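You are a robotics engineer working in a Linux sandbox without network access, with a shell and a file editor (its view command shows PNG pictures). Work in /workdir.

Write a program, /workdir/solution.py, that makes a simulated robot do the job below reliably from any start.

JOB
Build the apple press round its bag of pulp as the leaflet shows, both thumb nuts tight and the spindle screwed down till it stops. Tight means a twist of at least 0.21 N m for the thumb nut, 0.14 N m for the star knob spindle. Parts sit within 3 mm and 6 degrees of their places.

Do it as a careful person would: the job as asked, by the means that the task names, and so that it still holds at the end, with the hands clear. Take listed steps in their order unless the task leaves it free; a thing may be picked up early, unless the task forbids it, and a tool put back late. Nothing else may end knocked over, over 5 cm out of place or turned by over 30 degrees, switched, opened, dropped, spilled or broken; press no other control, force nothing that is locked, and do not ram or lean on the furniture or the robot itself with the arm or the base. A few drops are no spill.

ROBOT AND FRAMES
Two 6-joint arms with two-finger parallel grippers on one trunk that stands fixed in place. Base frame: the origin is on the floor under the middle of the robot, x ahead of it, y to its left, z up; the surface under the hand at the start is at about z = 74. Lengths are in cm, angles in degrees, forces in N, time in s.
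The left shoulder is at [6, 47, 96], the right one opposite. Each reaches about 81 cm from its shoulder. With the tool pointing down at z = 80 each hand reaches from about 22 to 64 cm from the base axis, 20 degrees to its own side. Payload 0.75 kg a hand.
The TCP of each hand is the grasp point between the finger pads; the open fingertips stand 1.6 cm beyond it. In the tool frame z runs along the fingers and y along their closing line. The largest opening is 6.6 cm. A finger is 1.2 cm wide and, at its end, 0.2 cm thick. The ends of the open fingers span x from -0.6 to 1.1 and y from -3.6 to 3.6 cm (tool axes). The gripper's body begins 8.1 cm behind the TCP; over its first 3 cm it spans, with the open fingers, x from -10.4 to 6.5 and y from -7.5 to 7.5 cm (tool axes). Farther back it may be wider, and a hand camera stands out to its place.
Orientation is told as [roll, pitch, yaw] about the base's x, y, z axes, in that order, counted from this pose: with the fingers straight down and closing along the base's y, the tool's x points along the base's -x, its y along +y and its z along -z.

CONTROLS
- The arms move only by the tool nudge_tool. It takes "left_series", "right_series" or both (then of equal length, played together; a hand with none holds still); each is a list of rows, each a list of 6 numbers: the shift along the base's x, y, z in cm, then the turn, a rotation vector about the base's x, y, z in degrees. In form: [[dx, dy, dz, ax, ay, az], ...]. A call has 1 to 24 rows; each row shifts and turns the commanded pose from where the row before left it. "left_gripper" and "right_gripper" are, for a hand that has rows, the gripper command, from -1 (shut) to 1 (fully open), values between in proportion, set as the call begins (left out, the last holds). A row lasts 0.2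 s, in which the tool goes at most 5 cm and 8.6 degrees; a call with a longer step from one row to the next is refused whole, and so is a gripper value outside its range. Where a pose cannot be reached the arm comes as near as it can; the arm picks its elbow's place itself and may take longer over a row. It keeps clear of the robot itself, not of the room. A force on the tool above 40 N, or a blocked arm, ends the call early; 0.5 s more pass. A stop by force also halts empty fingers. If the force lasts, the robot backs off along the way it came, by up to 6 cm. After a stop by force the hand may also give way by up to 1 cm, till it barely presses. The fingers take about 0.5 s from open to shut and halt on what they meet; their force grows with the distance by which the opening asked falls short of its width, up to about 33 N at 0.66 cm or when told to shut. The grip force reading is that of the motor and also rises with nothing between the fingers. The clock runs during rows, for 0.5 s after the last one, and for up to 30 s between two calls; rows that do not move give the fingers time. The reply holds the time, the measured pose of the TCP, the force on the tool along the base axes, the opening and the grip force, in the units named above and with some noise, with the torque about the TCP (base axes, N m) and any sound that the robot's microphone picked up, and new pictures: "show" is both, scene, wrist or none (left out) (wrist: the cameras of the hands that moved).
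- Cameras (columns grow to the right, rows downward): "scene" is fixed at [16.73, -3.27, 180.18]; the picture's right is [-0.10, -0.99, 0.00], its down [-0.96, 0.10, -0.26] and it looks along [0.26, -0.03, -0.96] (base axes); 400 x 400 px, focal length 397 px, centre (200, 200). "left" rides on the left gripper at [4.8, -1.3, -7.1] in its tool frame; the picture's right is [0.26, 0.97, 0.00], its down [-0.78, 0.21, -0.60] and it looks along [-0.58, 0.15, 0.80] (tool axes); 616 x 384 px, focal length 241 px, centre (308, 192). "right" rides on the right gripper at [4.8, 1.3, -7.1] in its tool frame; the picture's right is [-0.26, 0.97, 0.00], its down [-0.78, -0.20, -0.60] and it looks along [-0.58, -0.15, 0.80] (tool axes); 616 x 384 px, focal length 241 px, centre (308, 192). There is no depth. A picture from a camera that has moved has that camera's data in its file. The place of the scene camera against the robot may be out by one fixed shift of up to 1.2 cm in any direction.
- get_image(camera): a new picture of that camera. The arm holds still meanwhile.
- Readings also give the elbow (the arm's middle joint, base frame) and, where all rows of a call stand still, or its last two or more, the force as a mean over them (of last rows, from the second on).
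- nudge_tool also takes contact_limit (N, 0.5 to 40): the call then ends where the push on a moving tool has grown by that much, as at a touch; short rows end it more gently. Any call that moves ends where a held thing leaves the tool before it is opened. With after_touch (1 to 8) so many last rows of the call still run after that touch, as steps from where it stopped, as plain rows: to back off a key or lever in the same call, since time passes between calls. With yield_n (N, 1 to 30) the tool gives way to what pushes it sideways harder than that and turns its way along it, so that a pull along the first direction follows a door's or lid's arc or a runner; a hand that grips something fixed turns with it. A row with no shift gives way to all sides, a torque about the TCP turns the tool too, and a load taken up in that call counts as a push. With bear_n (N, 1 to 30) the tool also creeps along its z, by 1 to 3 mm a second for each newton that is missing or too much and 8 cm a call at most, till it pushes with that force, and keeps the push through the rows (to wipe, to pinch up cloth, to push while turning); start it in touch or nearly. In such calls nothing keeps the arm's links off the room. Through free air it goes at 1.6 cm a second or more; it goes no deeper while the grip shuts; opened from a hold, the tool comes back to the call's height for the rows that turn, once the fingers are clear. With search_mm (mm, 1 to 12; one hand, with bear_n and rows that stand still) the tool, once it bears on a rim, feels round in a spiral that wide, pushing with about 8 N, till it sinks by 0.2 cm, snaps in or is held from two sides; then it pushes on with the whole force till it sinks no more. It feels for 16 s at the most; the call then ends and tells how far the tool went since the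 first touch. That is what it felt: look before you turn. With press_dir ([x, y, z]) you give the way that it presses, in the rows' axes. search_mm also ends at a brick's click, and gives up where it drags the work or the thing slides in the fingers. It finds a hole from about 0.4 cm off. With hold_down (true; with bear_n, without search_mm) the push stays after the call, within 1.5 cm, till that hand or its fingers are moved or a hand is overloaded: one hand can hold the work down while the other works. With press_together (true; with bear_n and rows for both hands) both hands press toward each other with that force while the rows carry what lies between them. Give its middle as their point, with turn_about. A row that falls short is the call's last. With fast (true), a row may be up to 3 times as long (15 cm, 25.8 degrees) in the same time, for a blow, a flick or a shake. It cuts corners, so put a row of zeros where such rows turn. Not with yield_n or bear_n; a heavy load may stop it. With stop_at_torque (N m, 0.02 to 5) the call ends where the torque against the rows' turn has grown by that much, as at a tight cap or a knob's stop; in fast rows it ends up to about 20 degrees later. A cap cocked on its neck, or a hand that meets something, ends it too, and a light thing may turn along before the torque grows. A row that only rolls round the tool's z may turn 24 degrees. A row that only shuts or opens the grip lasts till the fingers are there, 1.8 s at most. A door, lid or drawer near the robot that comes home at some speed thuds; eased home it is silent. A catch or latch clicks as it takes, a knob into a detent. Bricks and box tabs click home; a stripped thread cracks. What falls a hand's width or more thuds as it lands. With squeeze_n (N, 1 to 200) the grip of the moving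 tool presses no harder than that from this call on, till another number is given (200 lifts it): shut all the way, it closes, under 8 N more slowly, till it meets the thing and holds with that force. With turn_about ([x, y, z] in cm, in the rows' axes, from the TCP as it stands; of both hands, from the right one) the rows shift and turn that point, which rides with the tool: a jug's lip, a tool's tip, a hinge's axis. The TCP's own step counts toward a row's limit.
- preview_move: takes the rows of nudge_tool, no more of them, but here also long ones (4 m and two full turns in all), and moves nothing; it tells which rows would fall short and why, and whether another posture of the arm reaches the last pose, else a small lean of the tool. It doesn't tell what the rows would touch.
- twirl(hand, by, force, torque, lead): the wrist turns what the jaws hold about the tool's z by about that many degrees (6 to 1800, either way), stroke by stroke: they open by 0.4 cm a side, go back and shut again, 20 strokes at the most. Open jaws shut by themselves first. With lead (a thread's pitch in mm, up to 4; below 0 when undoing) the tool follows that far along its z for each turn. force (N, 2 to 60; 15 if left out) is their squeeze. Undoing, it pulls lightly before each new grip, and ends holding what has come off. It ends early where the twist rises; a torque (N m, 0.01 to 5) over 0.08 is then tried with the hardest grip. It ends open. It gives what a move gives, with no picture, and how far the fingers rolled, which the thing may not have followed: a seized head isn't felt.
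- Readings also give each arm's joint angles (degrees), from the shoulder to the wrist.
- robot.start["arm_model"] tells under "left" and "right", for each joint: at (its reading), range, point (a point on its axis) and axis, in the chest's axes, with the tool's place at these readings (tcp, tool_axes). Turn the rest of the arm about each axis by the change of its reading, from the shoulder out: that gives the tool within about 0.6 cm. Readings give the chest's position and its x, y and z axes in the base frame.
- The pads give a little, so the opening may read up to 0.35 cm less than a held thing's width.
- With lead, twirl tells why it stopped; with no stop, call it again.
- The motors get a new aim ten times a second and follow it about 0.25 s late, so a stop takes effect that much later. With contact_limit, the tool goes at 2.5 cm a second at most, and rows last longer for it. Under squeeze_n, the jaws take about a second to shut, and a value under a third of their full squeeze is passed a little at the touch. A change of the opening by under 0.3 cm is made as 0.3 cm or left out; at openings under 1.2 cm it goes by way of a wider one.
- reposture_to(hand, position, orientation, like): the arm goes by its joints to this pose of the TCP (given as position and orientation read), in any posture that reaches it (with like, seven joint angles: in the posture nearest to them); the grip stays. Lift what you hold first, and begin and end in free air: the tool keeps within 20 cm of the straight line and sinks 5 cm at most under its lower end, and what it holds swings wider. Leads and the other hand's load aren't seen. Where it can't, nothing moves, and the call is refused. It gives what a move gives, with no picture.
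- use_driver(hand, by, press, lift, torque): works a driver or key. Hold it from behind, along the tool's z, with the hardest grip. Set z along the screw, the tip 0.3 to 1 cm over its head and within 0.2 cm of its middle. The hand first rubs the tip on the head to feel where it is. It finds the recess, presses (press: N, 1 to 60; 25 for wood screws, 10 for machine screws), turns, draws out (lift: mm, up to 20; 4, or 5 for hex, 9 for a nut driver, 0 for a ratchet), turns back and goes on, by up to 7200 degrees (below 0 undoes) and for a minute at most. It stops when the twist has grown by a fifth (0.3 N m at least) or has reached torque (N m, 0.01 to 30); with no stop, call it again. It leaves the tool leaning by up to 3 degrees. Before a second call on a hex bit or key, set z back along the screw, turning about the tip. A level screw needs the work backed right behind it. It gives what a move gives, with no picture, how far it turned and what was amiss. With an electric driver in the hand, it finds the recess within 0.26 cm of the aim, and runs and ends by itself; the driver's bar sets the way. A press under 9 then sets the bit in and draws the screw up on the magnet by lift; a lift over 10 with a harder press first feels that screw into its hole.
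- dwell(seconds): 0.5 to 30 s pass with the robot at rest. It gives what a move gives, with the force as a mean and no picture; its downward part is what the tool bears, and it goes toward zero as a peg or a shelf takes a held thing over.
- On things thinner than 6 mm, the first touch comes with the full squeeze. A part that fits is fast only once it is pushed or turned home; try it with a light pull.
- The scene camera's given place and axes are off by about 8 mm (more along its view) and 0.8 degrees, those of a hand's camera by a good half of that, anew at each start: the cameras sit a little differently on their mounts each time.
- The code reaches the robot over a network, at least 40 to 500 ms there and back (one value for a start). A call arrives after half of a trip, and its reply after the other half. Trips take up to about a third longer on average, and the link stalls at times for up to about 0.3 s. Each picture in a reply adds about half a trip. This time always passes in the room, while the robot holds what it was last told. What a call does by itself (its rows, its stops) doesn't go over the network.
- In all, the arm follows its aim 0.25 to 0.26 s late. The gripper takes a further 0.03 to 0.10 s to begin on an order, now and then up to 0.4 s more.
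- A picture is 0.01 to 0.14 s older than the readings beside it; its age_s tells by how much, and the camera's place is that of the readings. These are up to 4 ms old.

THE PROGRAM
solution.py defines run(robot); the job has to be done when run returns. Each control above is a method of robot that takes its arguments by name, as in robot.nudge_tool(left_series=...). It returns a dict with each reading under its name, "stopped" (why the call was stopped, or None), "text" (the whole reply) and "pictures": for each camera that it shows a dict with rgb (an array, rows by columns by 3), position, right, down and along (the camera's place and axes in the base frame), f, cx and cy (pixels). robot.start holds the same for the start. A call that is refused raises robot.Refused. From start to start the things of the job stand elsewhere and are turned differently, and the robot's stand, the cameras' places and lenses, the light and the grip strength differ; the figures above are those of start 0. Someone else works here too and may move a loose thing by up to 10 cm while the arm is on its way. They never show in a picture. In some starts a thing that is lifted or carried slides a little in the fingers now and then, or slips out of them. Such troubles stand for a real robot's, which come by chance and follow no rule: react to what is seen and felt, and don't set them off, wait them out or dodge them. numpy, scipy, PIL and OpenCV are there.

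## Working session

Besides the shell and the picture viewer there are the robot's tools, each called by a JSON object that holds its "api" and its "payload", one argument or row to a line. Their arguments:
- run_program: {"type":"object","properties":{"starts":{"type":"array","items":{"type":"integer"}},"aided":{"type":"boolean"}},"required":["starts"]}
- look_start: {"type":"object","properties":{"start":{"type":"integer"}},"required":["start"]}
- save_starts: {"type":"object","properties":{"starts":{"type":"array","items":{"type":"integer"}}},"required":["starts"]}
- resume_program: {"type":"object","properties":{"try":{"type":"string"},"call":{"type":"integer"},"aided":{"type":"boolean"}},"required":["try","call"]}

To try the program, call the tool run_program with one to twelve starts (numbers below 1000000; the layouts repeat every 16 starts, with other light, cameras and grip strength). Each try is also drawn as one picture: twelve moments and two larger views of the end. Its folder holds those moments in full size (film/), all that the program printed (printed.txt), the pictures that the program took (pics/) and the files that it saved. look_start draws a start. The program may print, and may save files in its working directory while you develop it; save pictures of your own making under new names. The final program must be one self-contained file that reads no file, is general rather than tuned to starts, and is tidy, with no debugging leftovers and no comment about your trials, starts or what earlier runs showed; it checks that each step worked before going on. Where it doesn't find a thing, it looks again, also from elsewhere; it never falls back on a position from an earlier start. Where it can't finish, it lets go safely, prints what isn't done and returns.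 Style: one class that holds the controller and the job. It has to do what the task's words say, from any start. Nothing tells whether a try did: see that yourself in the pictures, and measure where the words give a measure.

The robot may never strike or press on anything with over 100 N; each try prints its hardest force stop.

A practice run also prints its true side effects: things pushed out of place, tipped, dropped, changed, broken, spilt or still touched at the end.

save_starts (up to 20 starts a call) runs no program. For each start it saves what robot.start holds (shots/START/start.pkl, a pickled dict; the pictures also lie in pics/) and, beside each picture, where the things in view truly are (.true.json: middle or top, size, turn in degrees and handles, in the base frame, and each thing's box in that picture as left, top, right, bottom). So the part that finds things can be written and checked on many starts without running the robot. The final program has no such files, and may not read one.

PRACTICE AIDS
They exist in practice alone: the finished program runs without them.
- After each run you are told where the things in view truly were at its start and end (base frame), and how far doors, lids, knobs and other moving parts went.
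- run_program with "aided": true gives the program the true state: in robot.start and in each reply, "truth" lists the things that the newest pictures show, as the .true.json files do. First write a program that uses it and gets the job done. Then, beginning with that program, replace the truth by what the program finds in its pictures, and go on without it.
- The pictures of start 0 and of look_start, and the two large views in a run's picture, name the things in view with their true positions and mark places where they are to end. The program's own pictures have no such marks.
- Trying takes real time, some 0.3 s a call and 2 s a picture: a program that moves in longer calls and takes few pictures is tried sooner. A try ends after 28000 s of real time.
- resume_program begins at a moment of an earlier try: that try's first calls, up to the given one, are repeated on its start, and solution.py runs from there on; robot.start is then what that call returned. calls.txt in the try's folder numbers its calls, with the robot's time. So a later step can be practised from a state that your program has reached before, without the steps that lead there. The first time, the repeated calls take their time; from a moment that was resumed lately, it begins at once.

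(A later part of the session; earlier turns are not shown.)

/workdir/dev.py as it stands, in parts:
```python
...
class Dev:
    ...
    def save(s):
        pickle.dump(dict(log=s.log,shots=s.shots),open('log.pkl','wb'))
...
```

View /workdir/runs/081_start172/film.png

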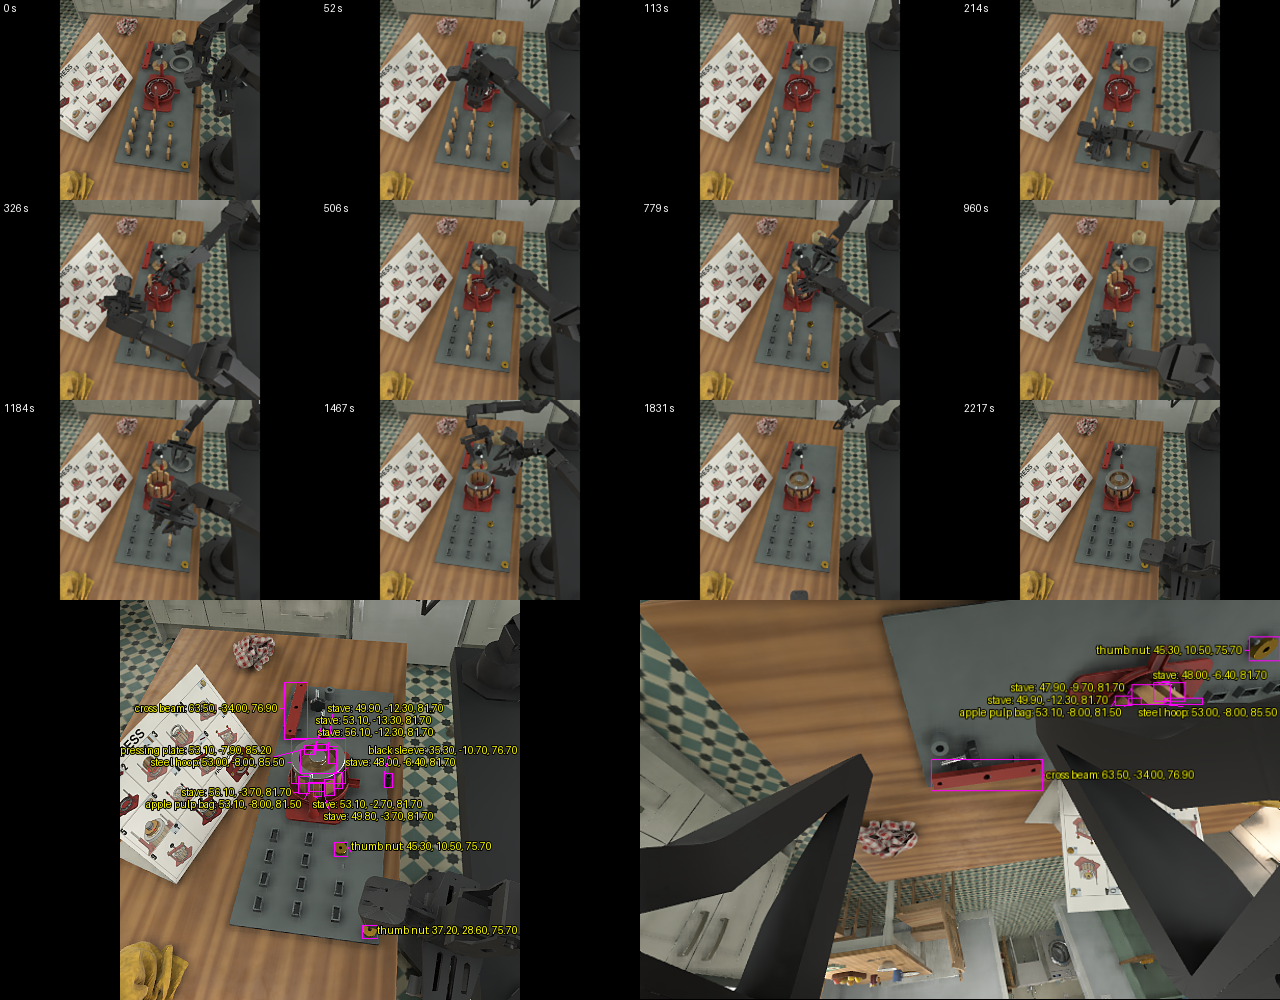

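View /workdir/v/end_c.png

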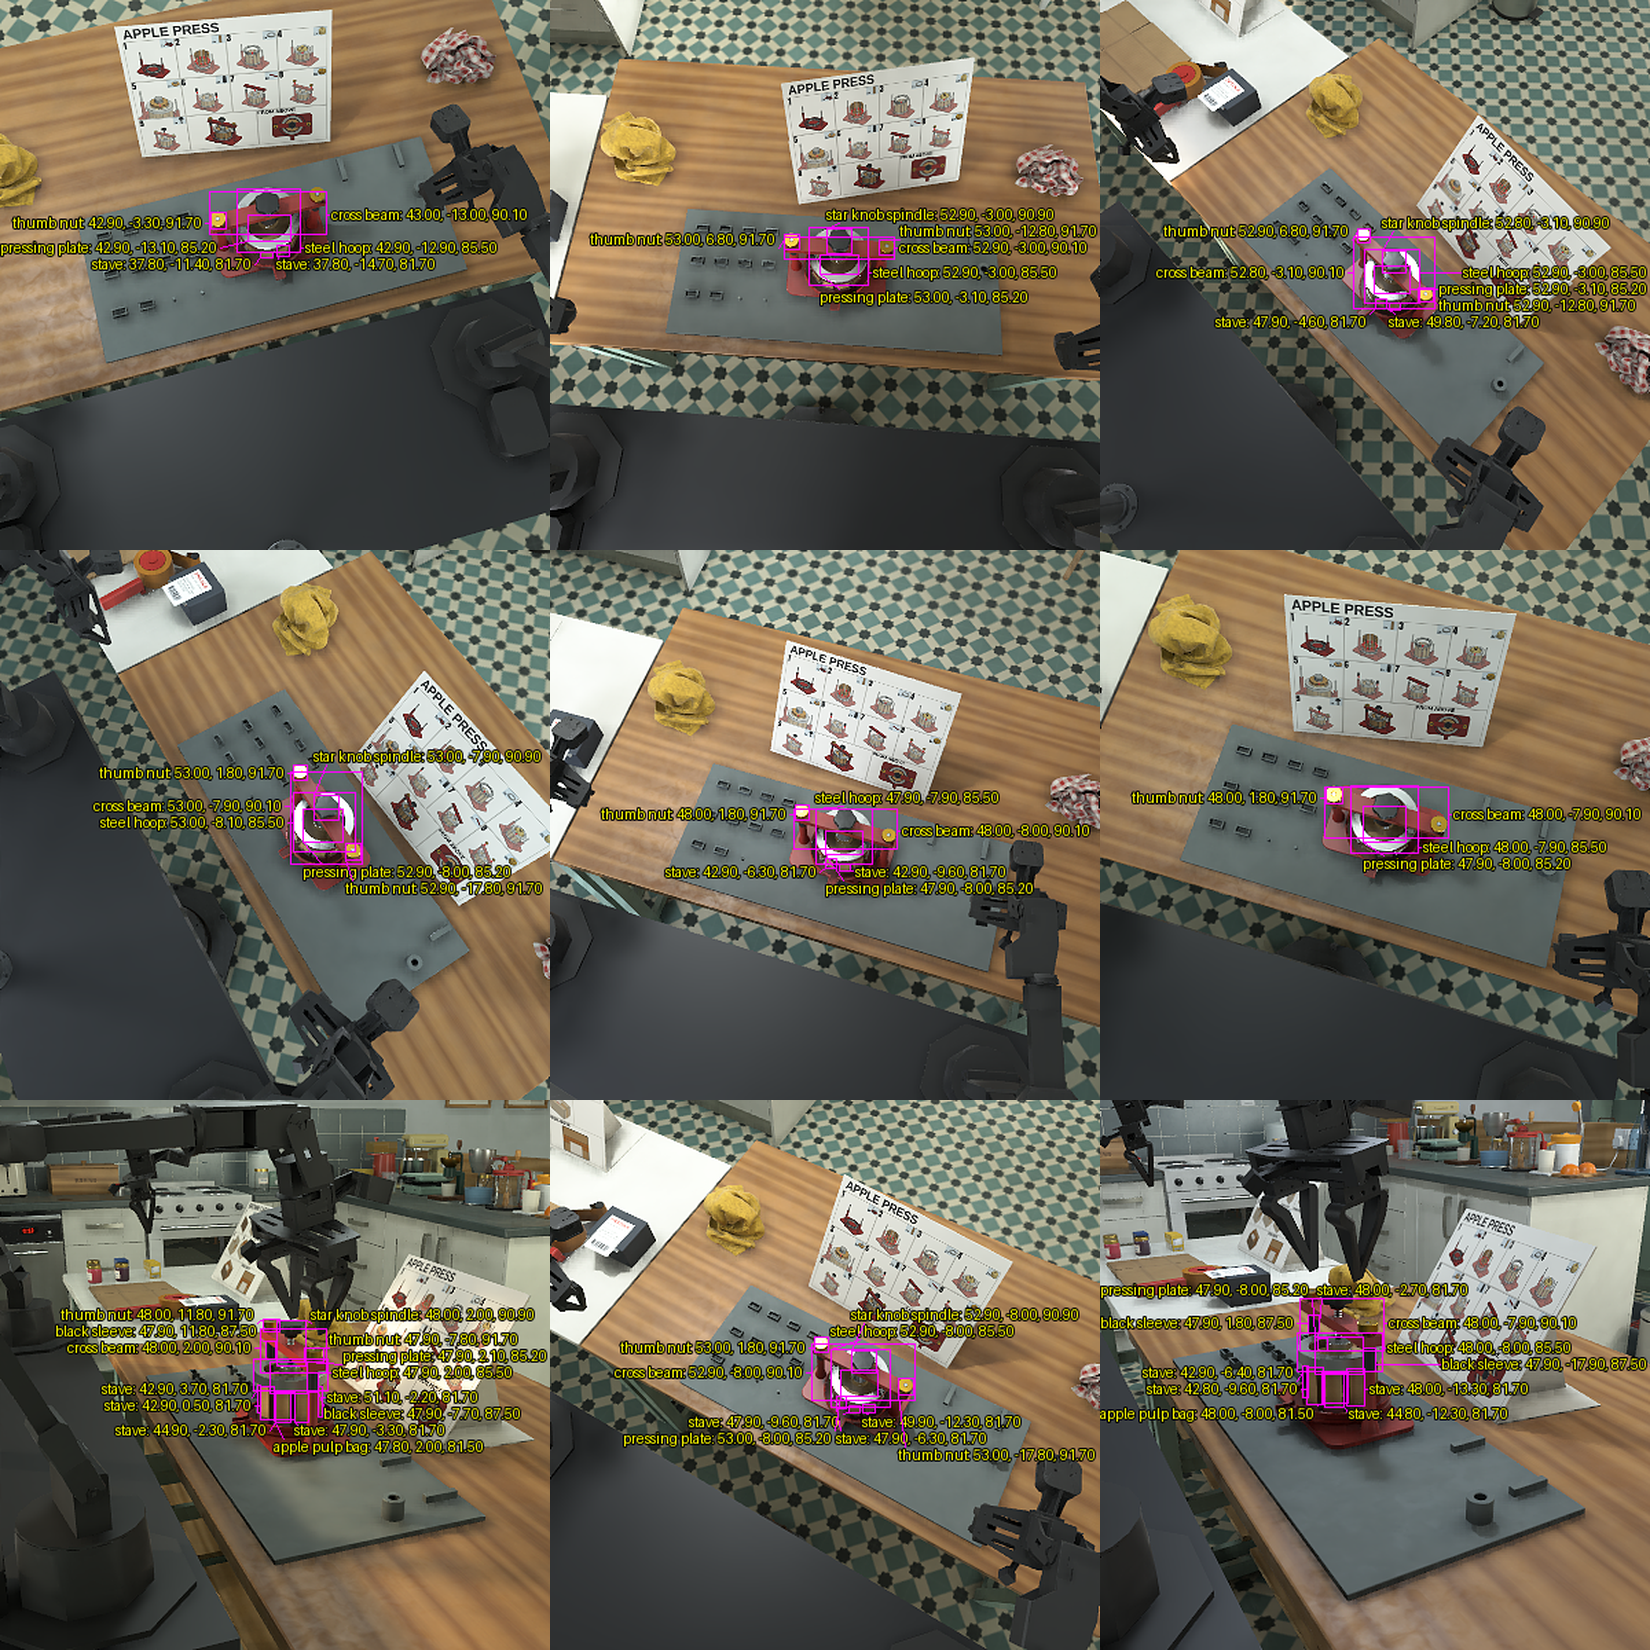

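```bash
cd /workdir; sed -n 893,907p runs/081_start172/calls.txt; python - <<'E'
from PIL import Image, ImageDraw
import glob,os
def sheet(fs,out,cols=2):
    W=Image.new('RGB',(616*cols,384*((len(fs)+cols-1)//cols)))
    for k,f in enumerate(fs):
        im=Image.open(f).convert('RGB'); ImageDraw.Draw(im).text((5,5),f[9:],fill=(255,255,0)); W.paste(im,(616*(k%cols),384*(k//cols)))
    W.save(out)
d='runs/081_start172/pics/'
sheet([d+n+'.png' for n in ('956_left','969_left','975_right','981_right','985_left','992_left')],'v/slip.png')
fs=[]
for n in (169,175,176,179): fs+=sorted(glob.glob(f'runs/081_start{n}/pics/*.png'),key=lambda f:int(os.path.basename(f).split('_')[0]))[-2:]
sheet(fs,'v/last.png')
E
```

```text
893 1652.3 s nudge_tool
894 1653.3 s reposture_to
895 1654.3 s nudge_tool
896 1655.4 s nudge_tool
897 1656.4 s nudge_tool
898 1658.0 s nudge_tool
899 1658.9 s nudge_tool
900 1659.9 s nudge_tool
901 1661.1 s nudge_tool
902 1662.4 s nudge_tool
903 1665.3 s nudge_tool
904 1667.1 s dwell
905 1670.1 s nudge_tool
906 1671.1 s reposture_to
907 1672.5 s nudge_tool
```

View /workdir/v/slip.png

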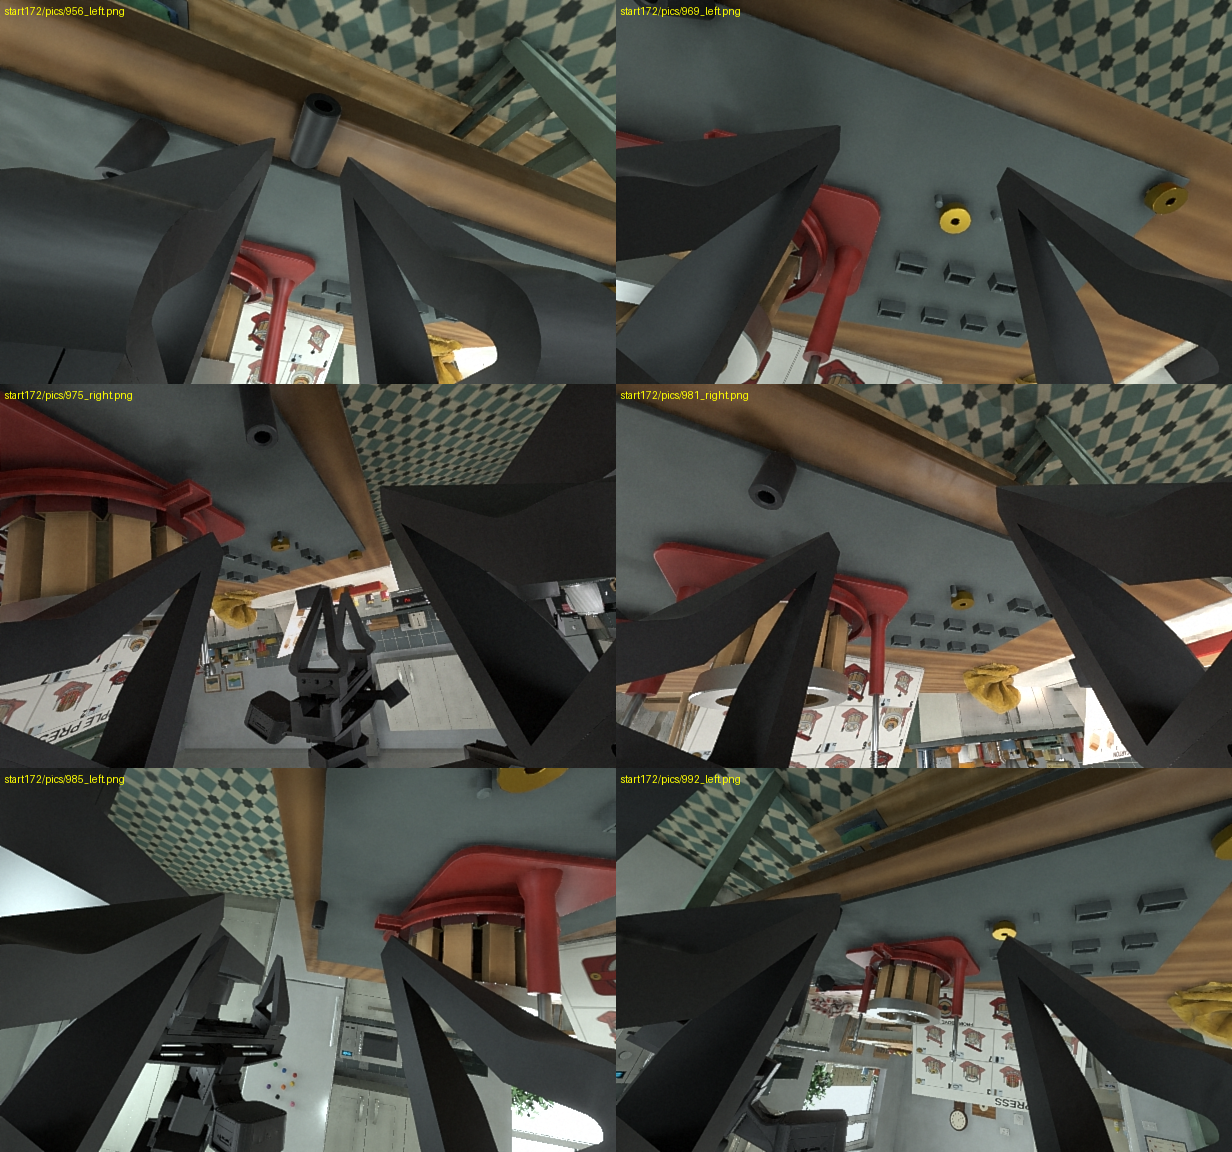

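View /workdir/v/last.png

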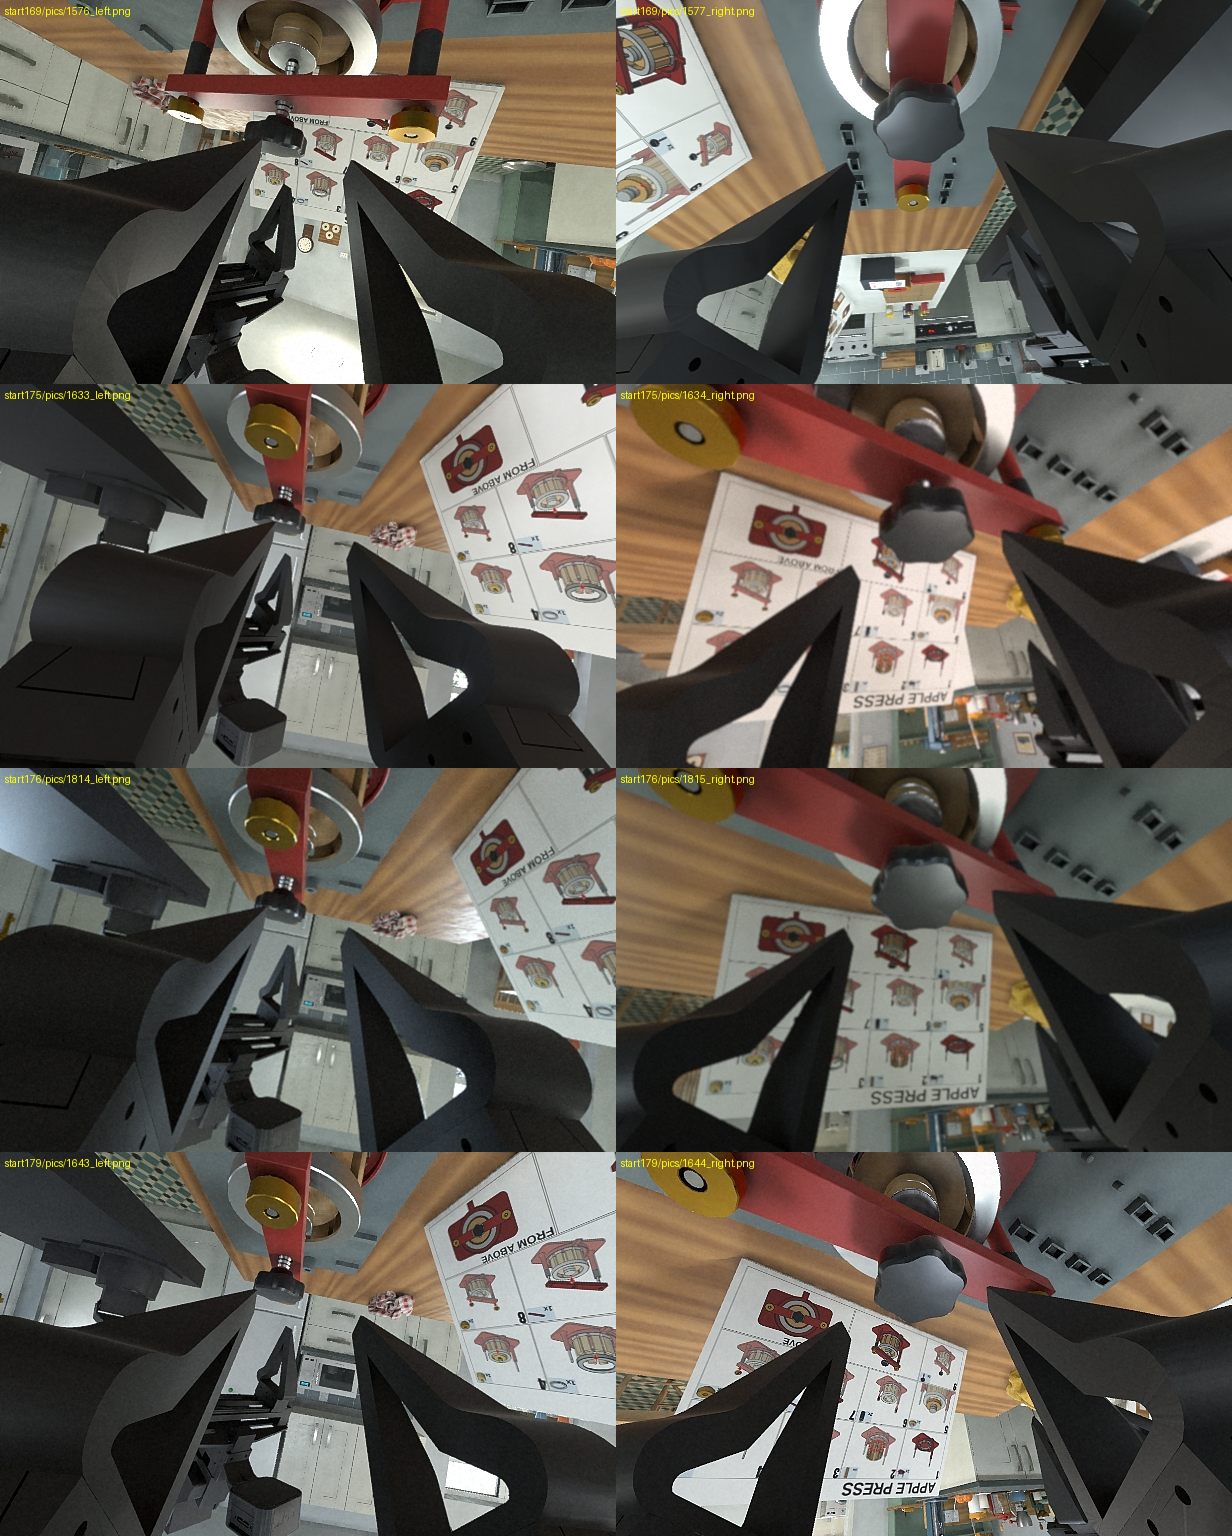

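```bash
cd /workdir; cmp solution.py runs/081_start179/solution.py && cmp solution.py runs/080_start160/solution.py && echo "identical to the tested file"; grep -n "^import\|^from\|^class\|^def run" solution.py; grep -niE "dbg|open\(|pickle|truth|/workdir|start [0-9]|earlier run" solution.py; python -m py_compile solution.py && echo compiles; cat runs/08[01]_start*/printed.txt | sed 's/stopped in row [0-9]* ([a-z]* hand)//; s/left arm\|right arm/arm/' | sort | uniq -c | cut -c1-130
```

```text
identical to the tested file
11:from itertools import islice, product
12:from types import SimpleNamespace as Rec
14:import cv2
15:import numpy as np
16:from scipy.spatial.distance import cdist
17:from scipy.spatial.transform import Rotation
808:class PressBuilder:
2121:def run(robot):
compiles
      1 Stopped: the sleeve is nowhere to be seen. Not done: sleeve, sleeve, beam, nut, nut, spindle.
     19 The press is built, the nuts are tight and the spindle is screwed down.
      6 Trouble: the arm stopped short: : the held thing left the tool; the commanded pose is now the measured one.
      1 Trouble: the bag isn't where it was.
      1 Trouble: the nut has slid in the fingers.
      1 Trouble: the nut isn't where it was.
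      2 Trouble: the plate isn't where it was.
      1 Trouble: the spindle has slid in the fingers.
      1 Trouble: the stave has slid in the fingers.
```

```bash
cd /workdir && cmp solution.py final_080.py && echo identical && python3 -m py_compile solution.py && echo compiles && grep -n "^class \|^def " solution.py && grep -n "open(\|truth\|pickle\|imread\|imwrite" solution.py | head
```

```text
identical
compiles
26:def spin(axis, degrees):
35:def shift(x=0.0, y=0.0, z=0.0):
41:def motion(six):
49:def six_of(pose):
55:def step_between(start, end):
61:def stepped(pose, six):
68:def moved(pose, points):
72:def grid(*axes):
77:def span(half, step):
83:def unit(vectors):
87:def angle_between(a, b):
91:def pointing(heading, tilt):
100:def along(a, b, step):
108:def ring(radius, z, step):
116:def moved_edges(pose, edges):
120:def wires(lines, step=0.5):
126:def rim(radius, z, y=0.0, step=0.4):
131:def slab(z0, low, z1, high=None, step=0.5):
151:def box(dx, dy, z0, z1, x=0.0, y=0.0, step=0.5):
155:def drum(radius, z0, z1, bore=0.0, top=None, ends=(0, 1), step=0.4):
165:def lathe(profile, step=0.5):
174:def placed(shape, pose):
178:def skin(shape, step):
202:def distance(shape, points, cap):
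233:def hidden(shape, eye, points, shrink=0.04):
252:def crosses(solid, start, rays, shrink):
276:def outline(shape, eye):
300:def view_of(picture):
313:def project(view, points):
318:def in_frame(view, pixels, margin=3):
323:def sample(image, pixels):
329:def tint_at(view, points):
335:def likeness(kind, tints, ground):
342:def in_sight(view, points, others):
351:def seen_edges(view, shape, others):
358:def edge_normals(view, edges):
365:def nearest_edge(view, pixels, normals, reach):
380:def align(shape, frame, views, others, doubt, reaches=(3, 2, 1.5, 1, 1)):
417:def edge_maps(view, blur):
434:def edge_votes(view, edges, shifts, blur):
445:def search(shape, poses, shifts, views, others, blur=1, keep=3, most=150):
462:def search_space(shape, turns, axes, views, others):
518:def shoulder(hand):
522:def chain(hand, joints):
530:def unchain(hand, tool):
547:def slack(joints):
553:def sag(joints):
559:def sweep(start, end, step):
565:def camera_mount(hand):
571:def mirrored(shape, width):
577:def finger_edges(width):
583:def camera_body(hand):
587:def link(start, end):
617:def holds(width, yaws, tilts, heights, depth, price=0.0, frame=EYE):
625:def new_kind(name, shape, turns, ways, lies, spot, tint, usual, proof=80, sides=(), weight=0.1):
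649:def either_way_up(turns, length):
721:def on_board(points):
725:def new_part(kind, pose=None):
730:def place(pose, entry=0.0, drops=(0.0,), within=0.45, loose=False, thread=None):
739:def socket_place(k):
743:def holder_place(holder):
747:def sits(part, where, picky=False):
758:def fixtures():
808:class PressBuilder:
2121:def run(robot):
```

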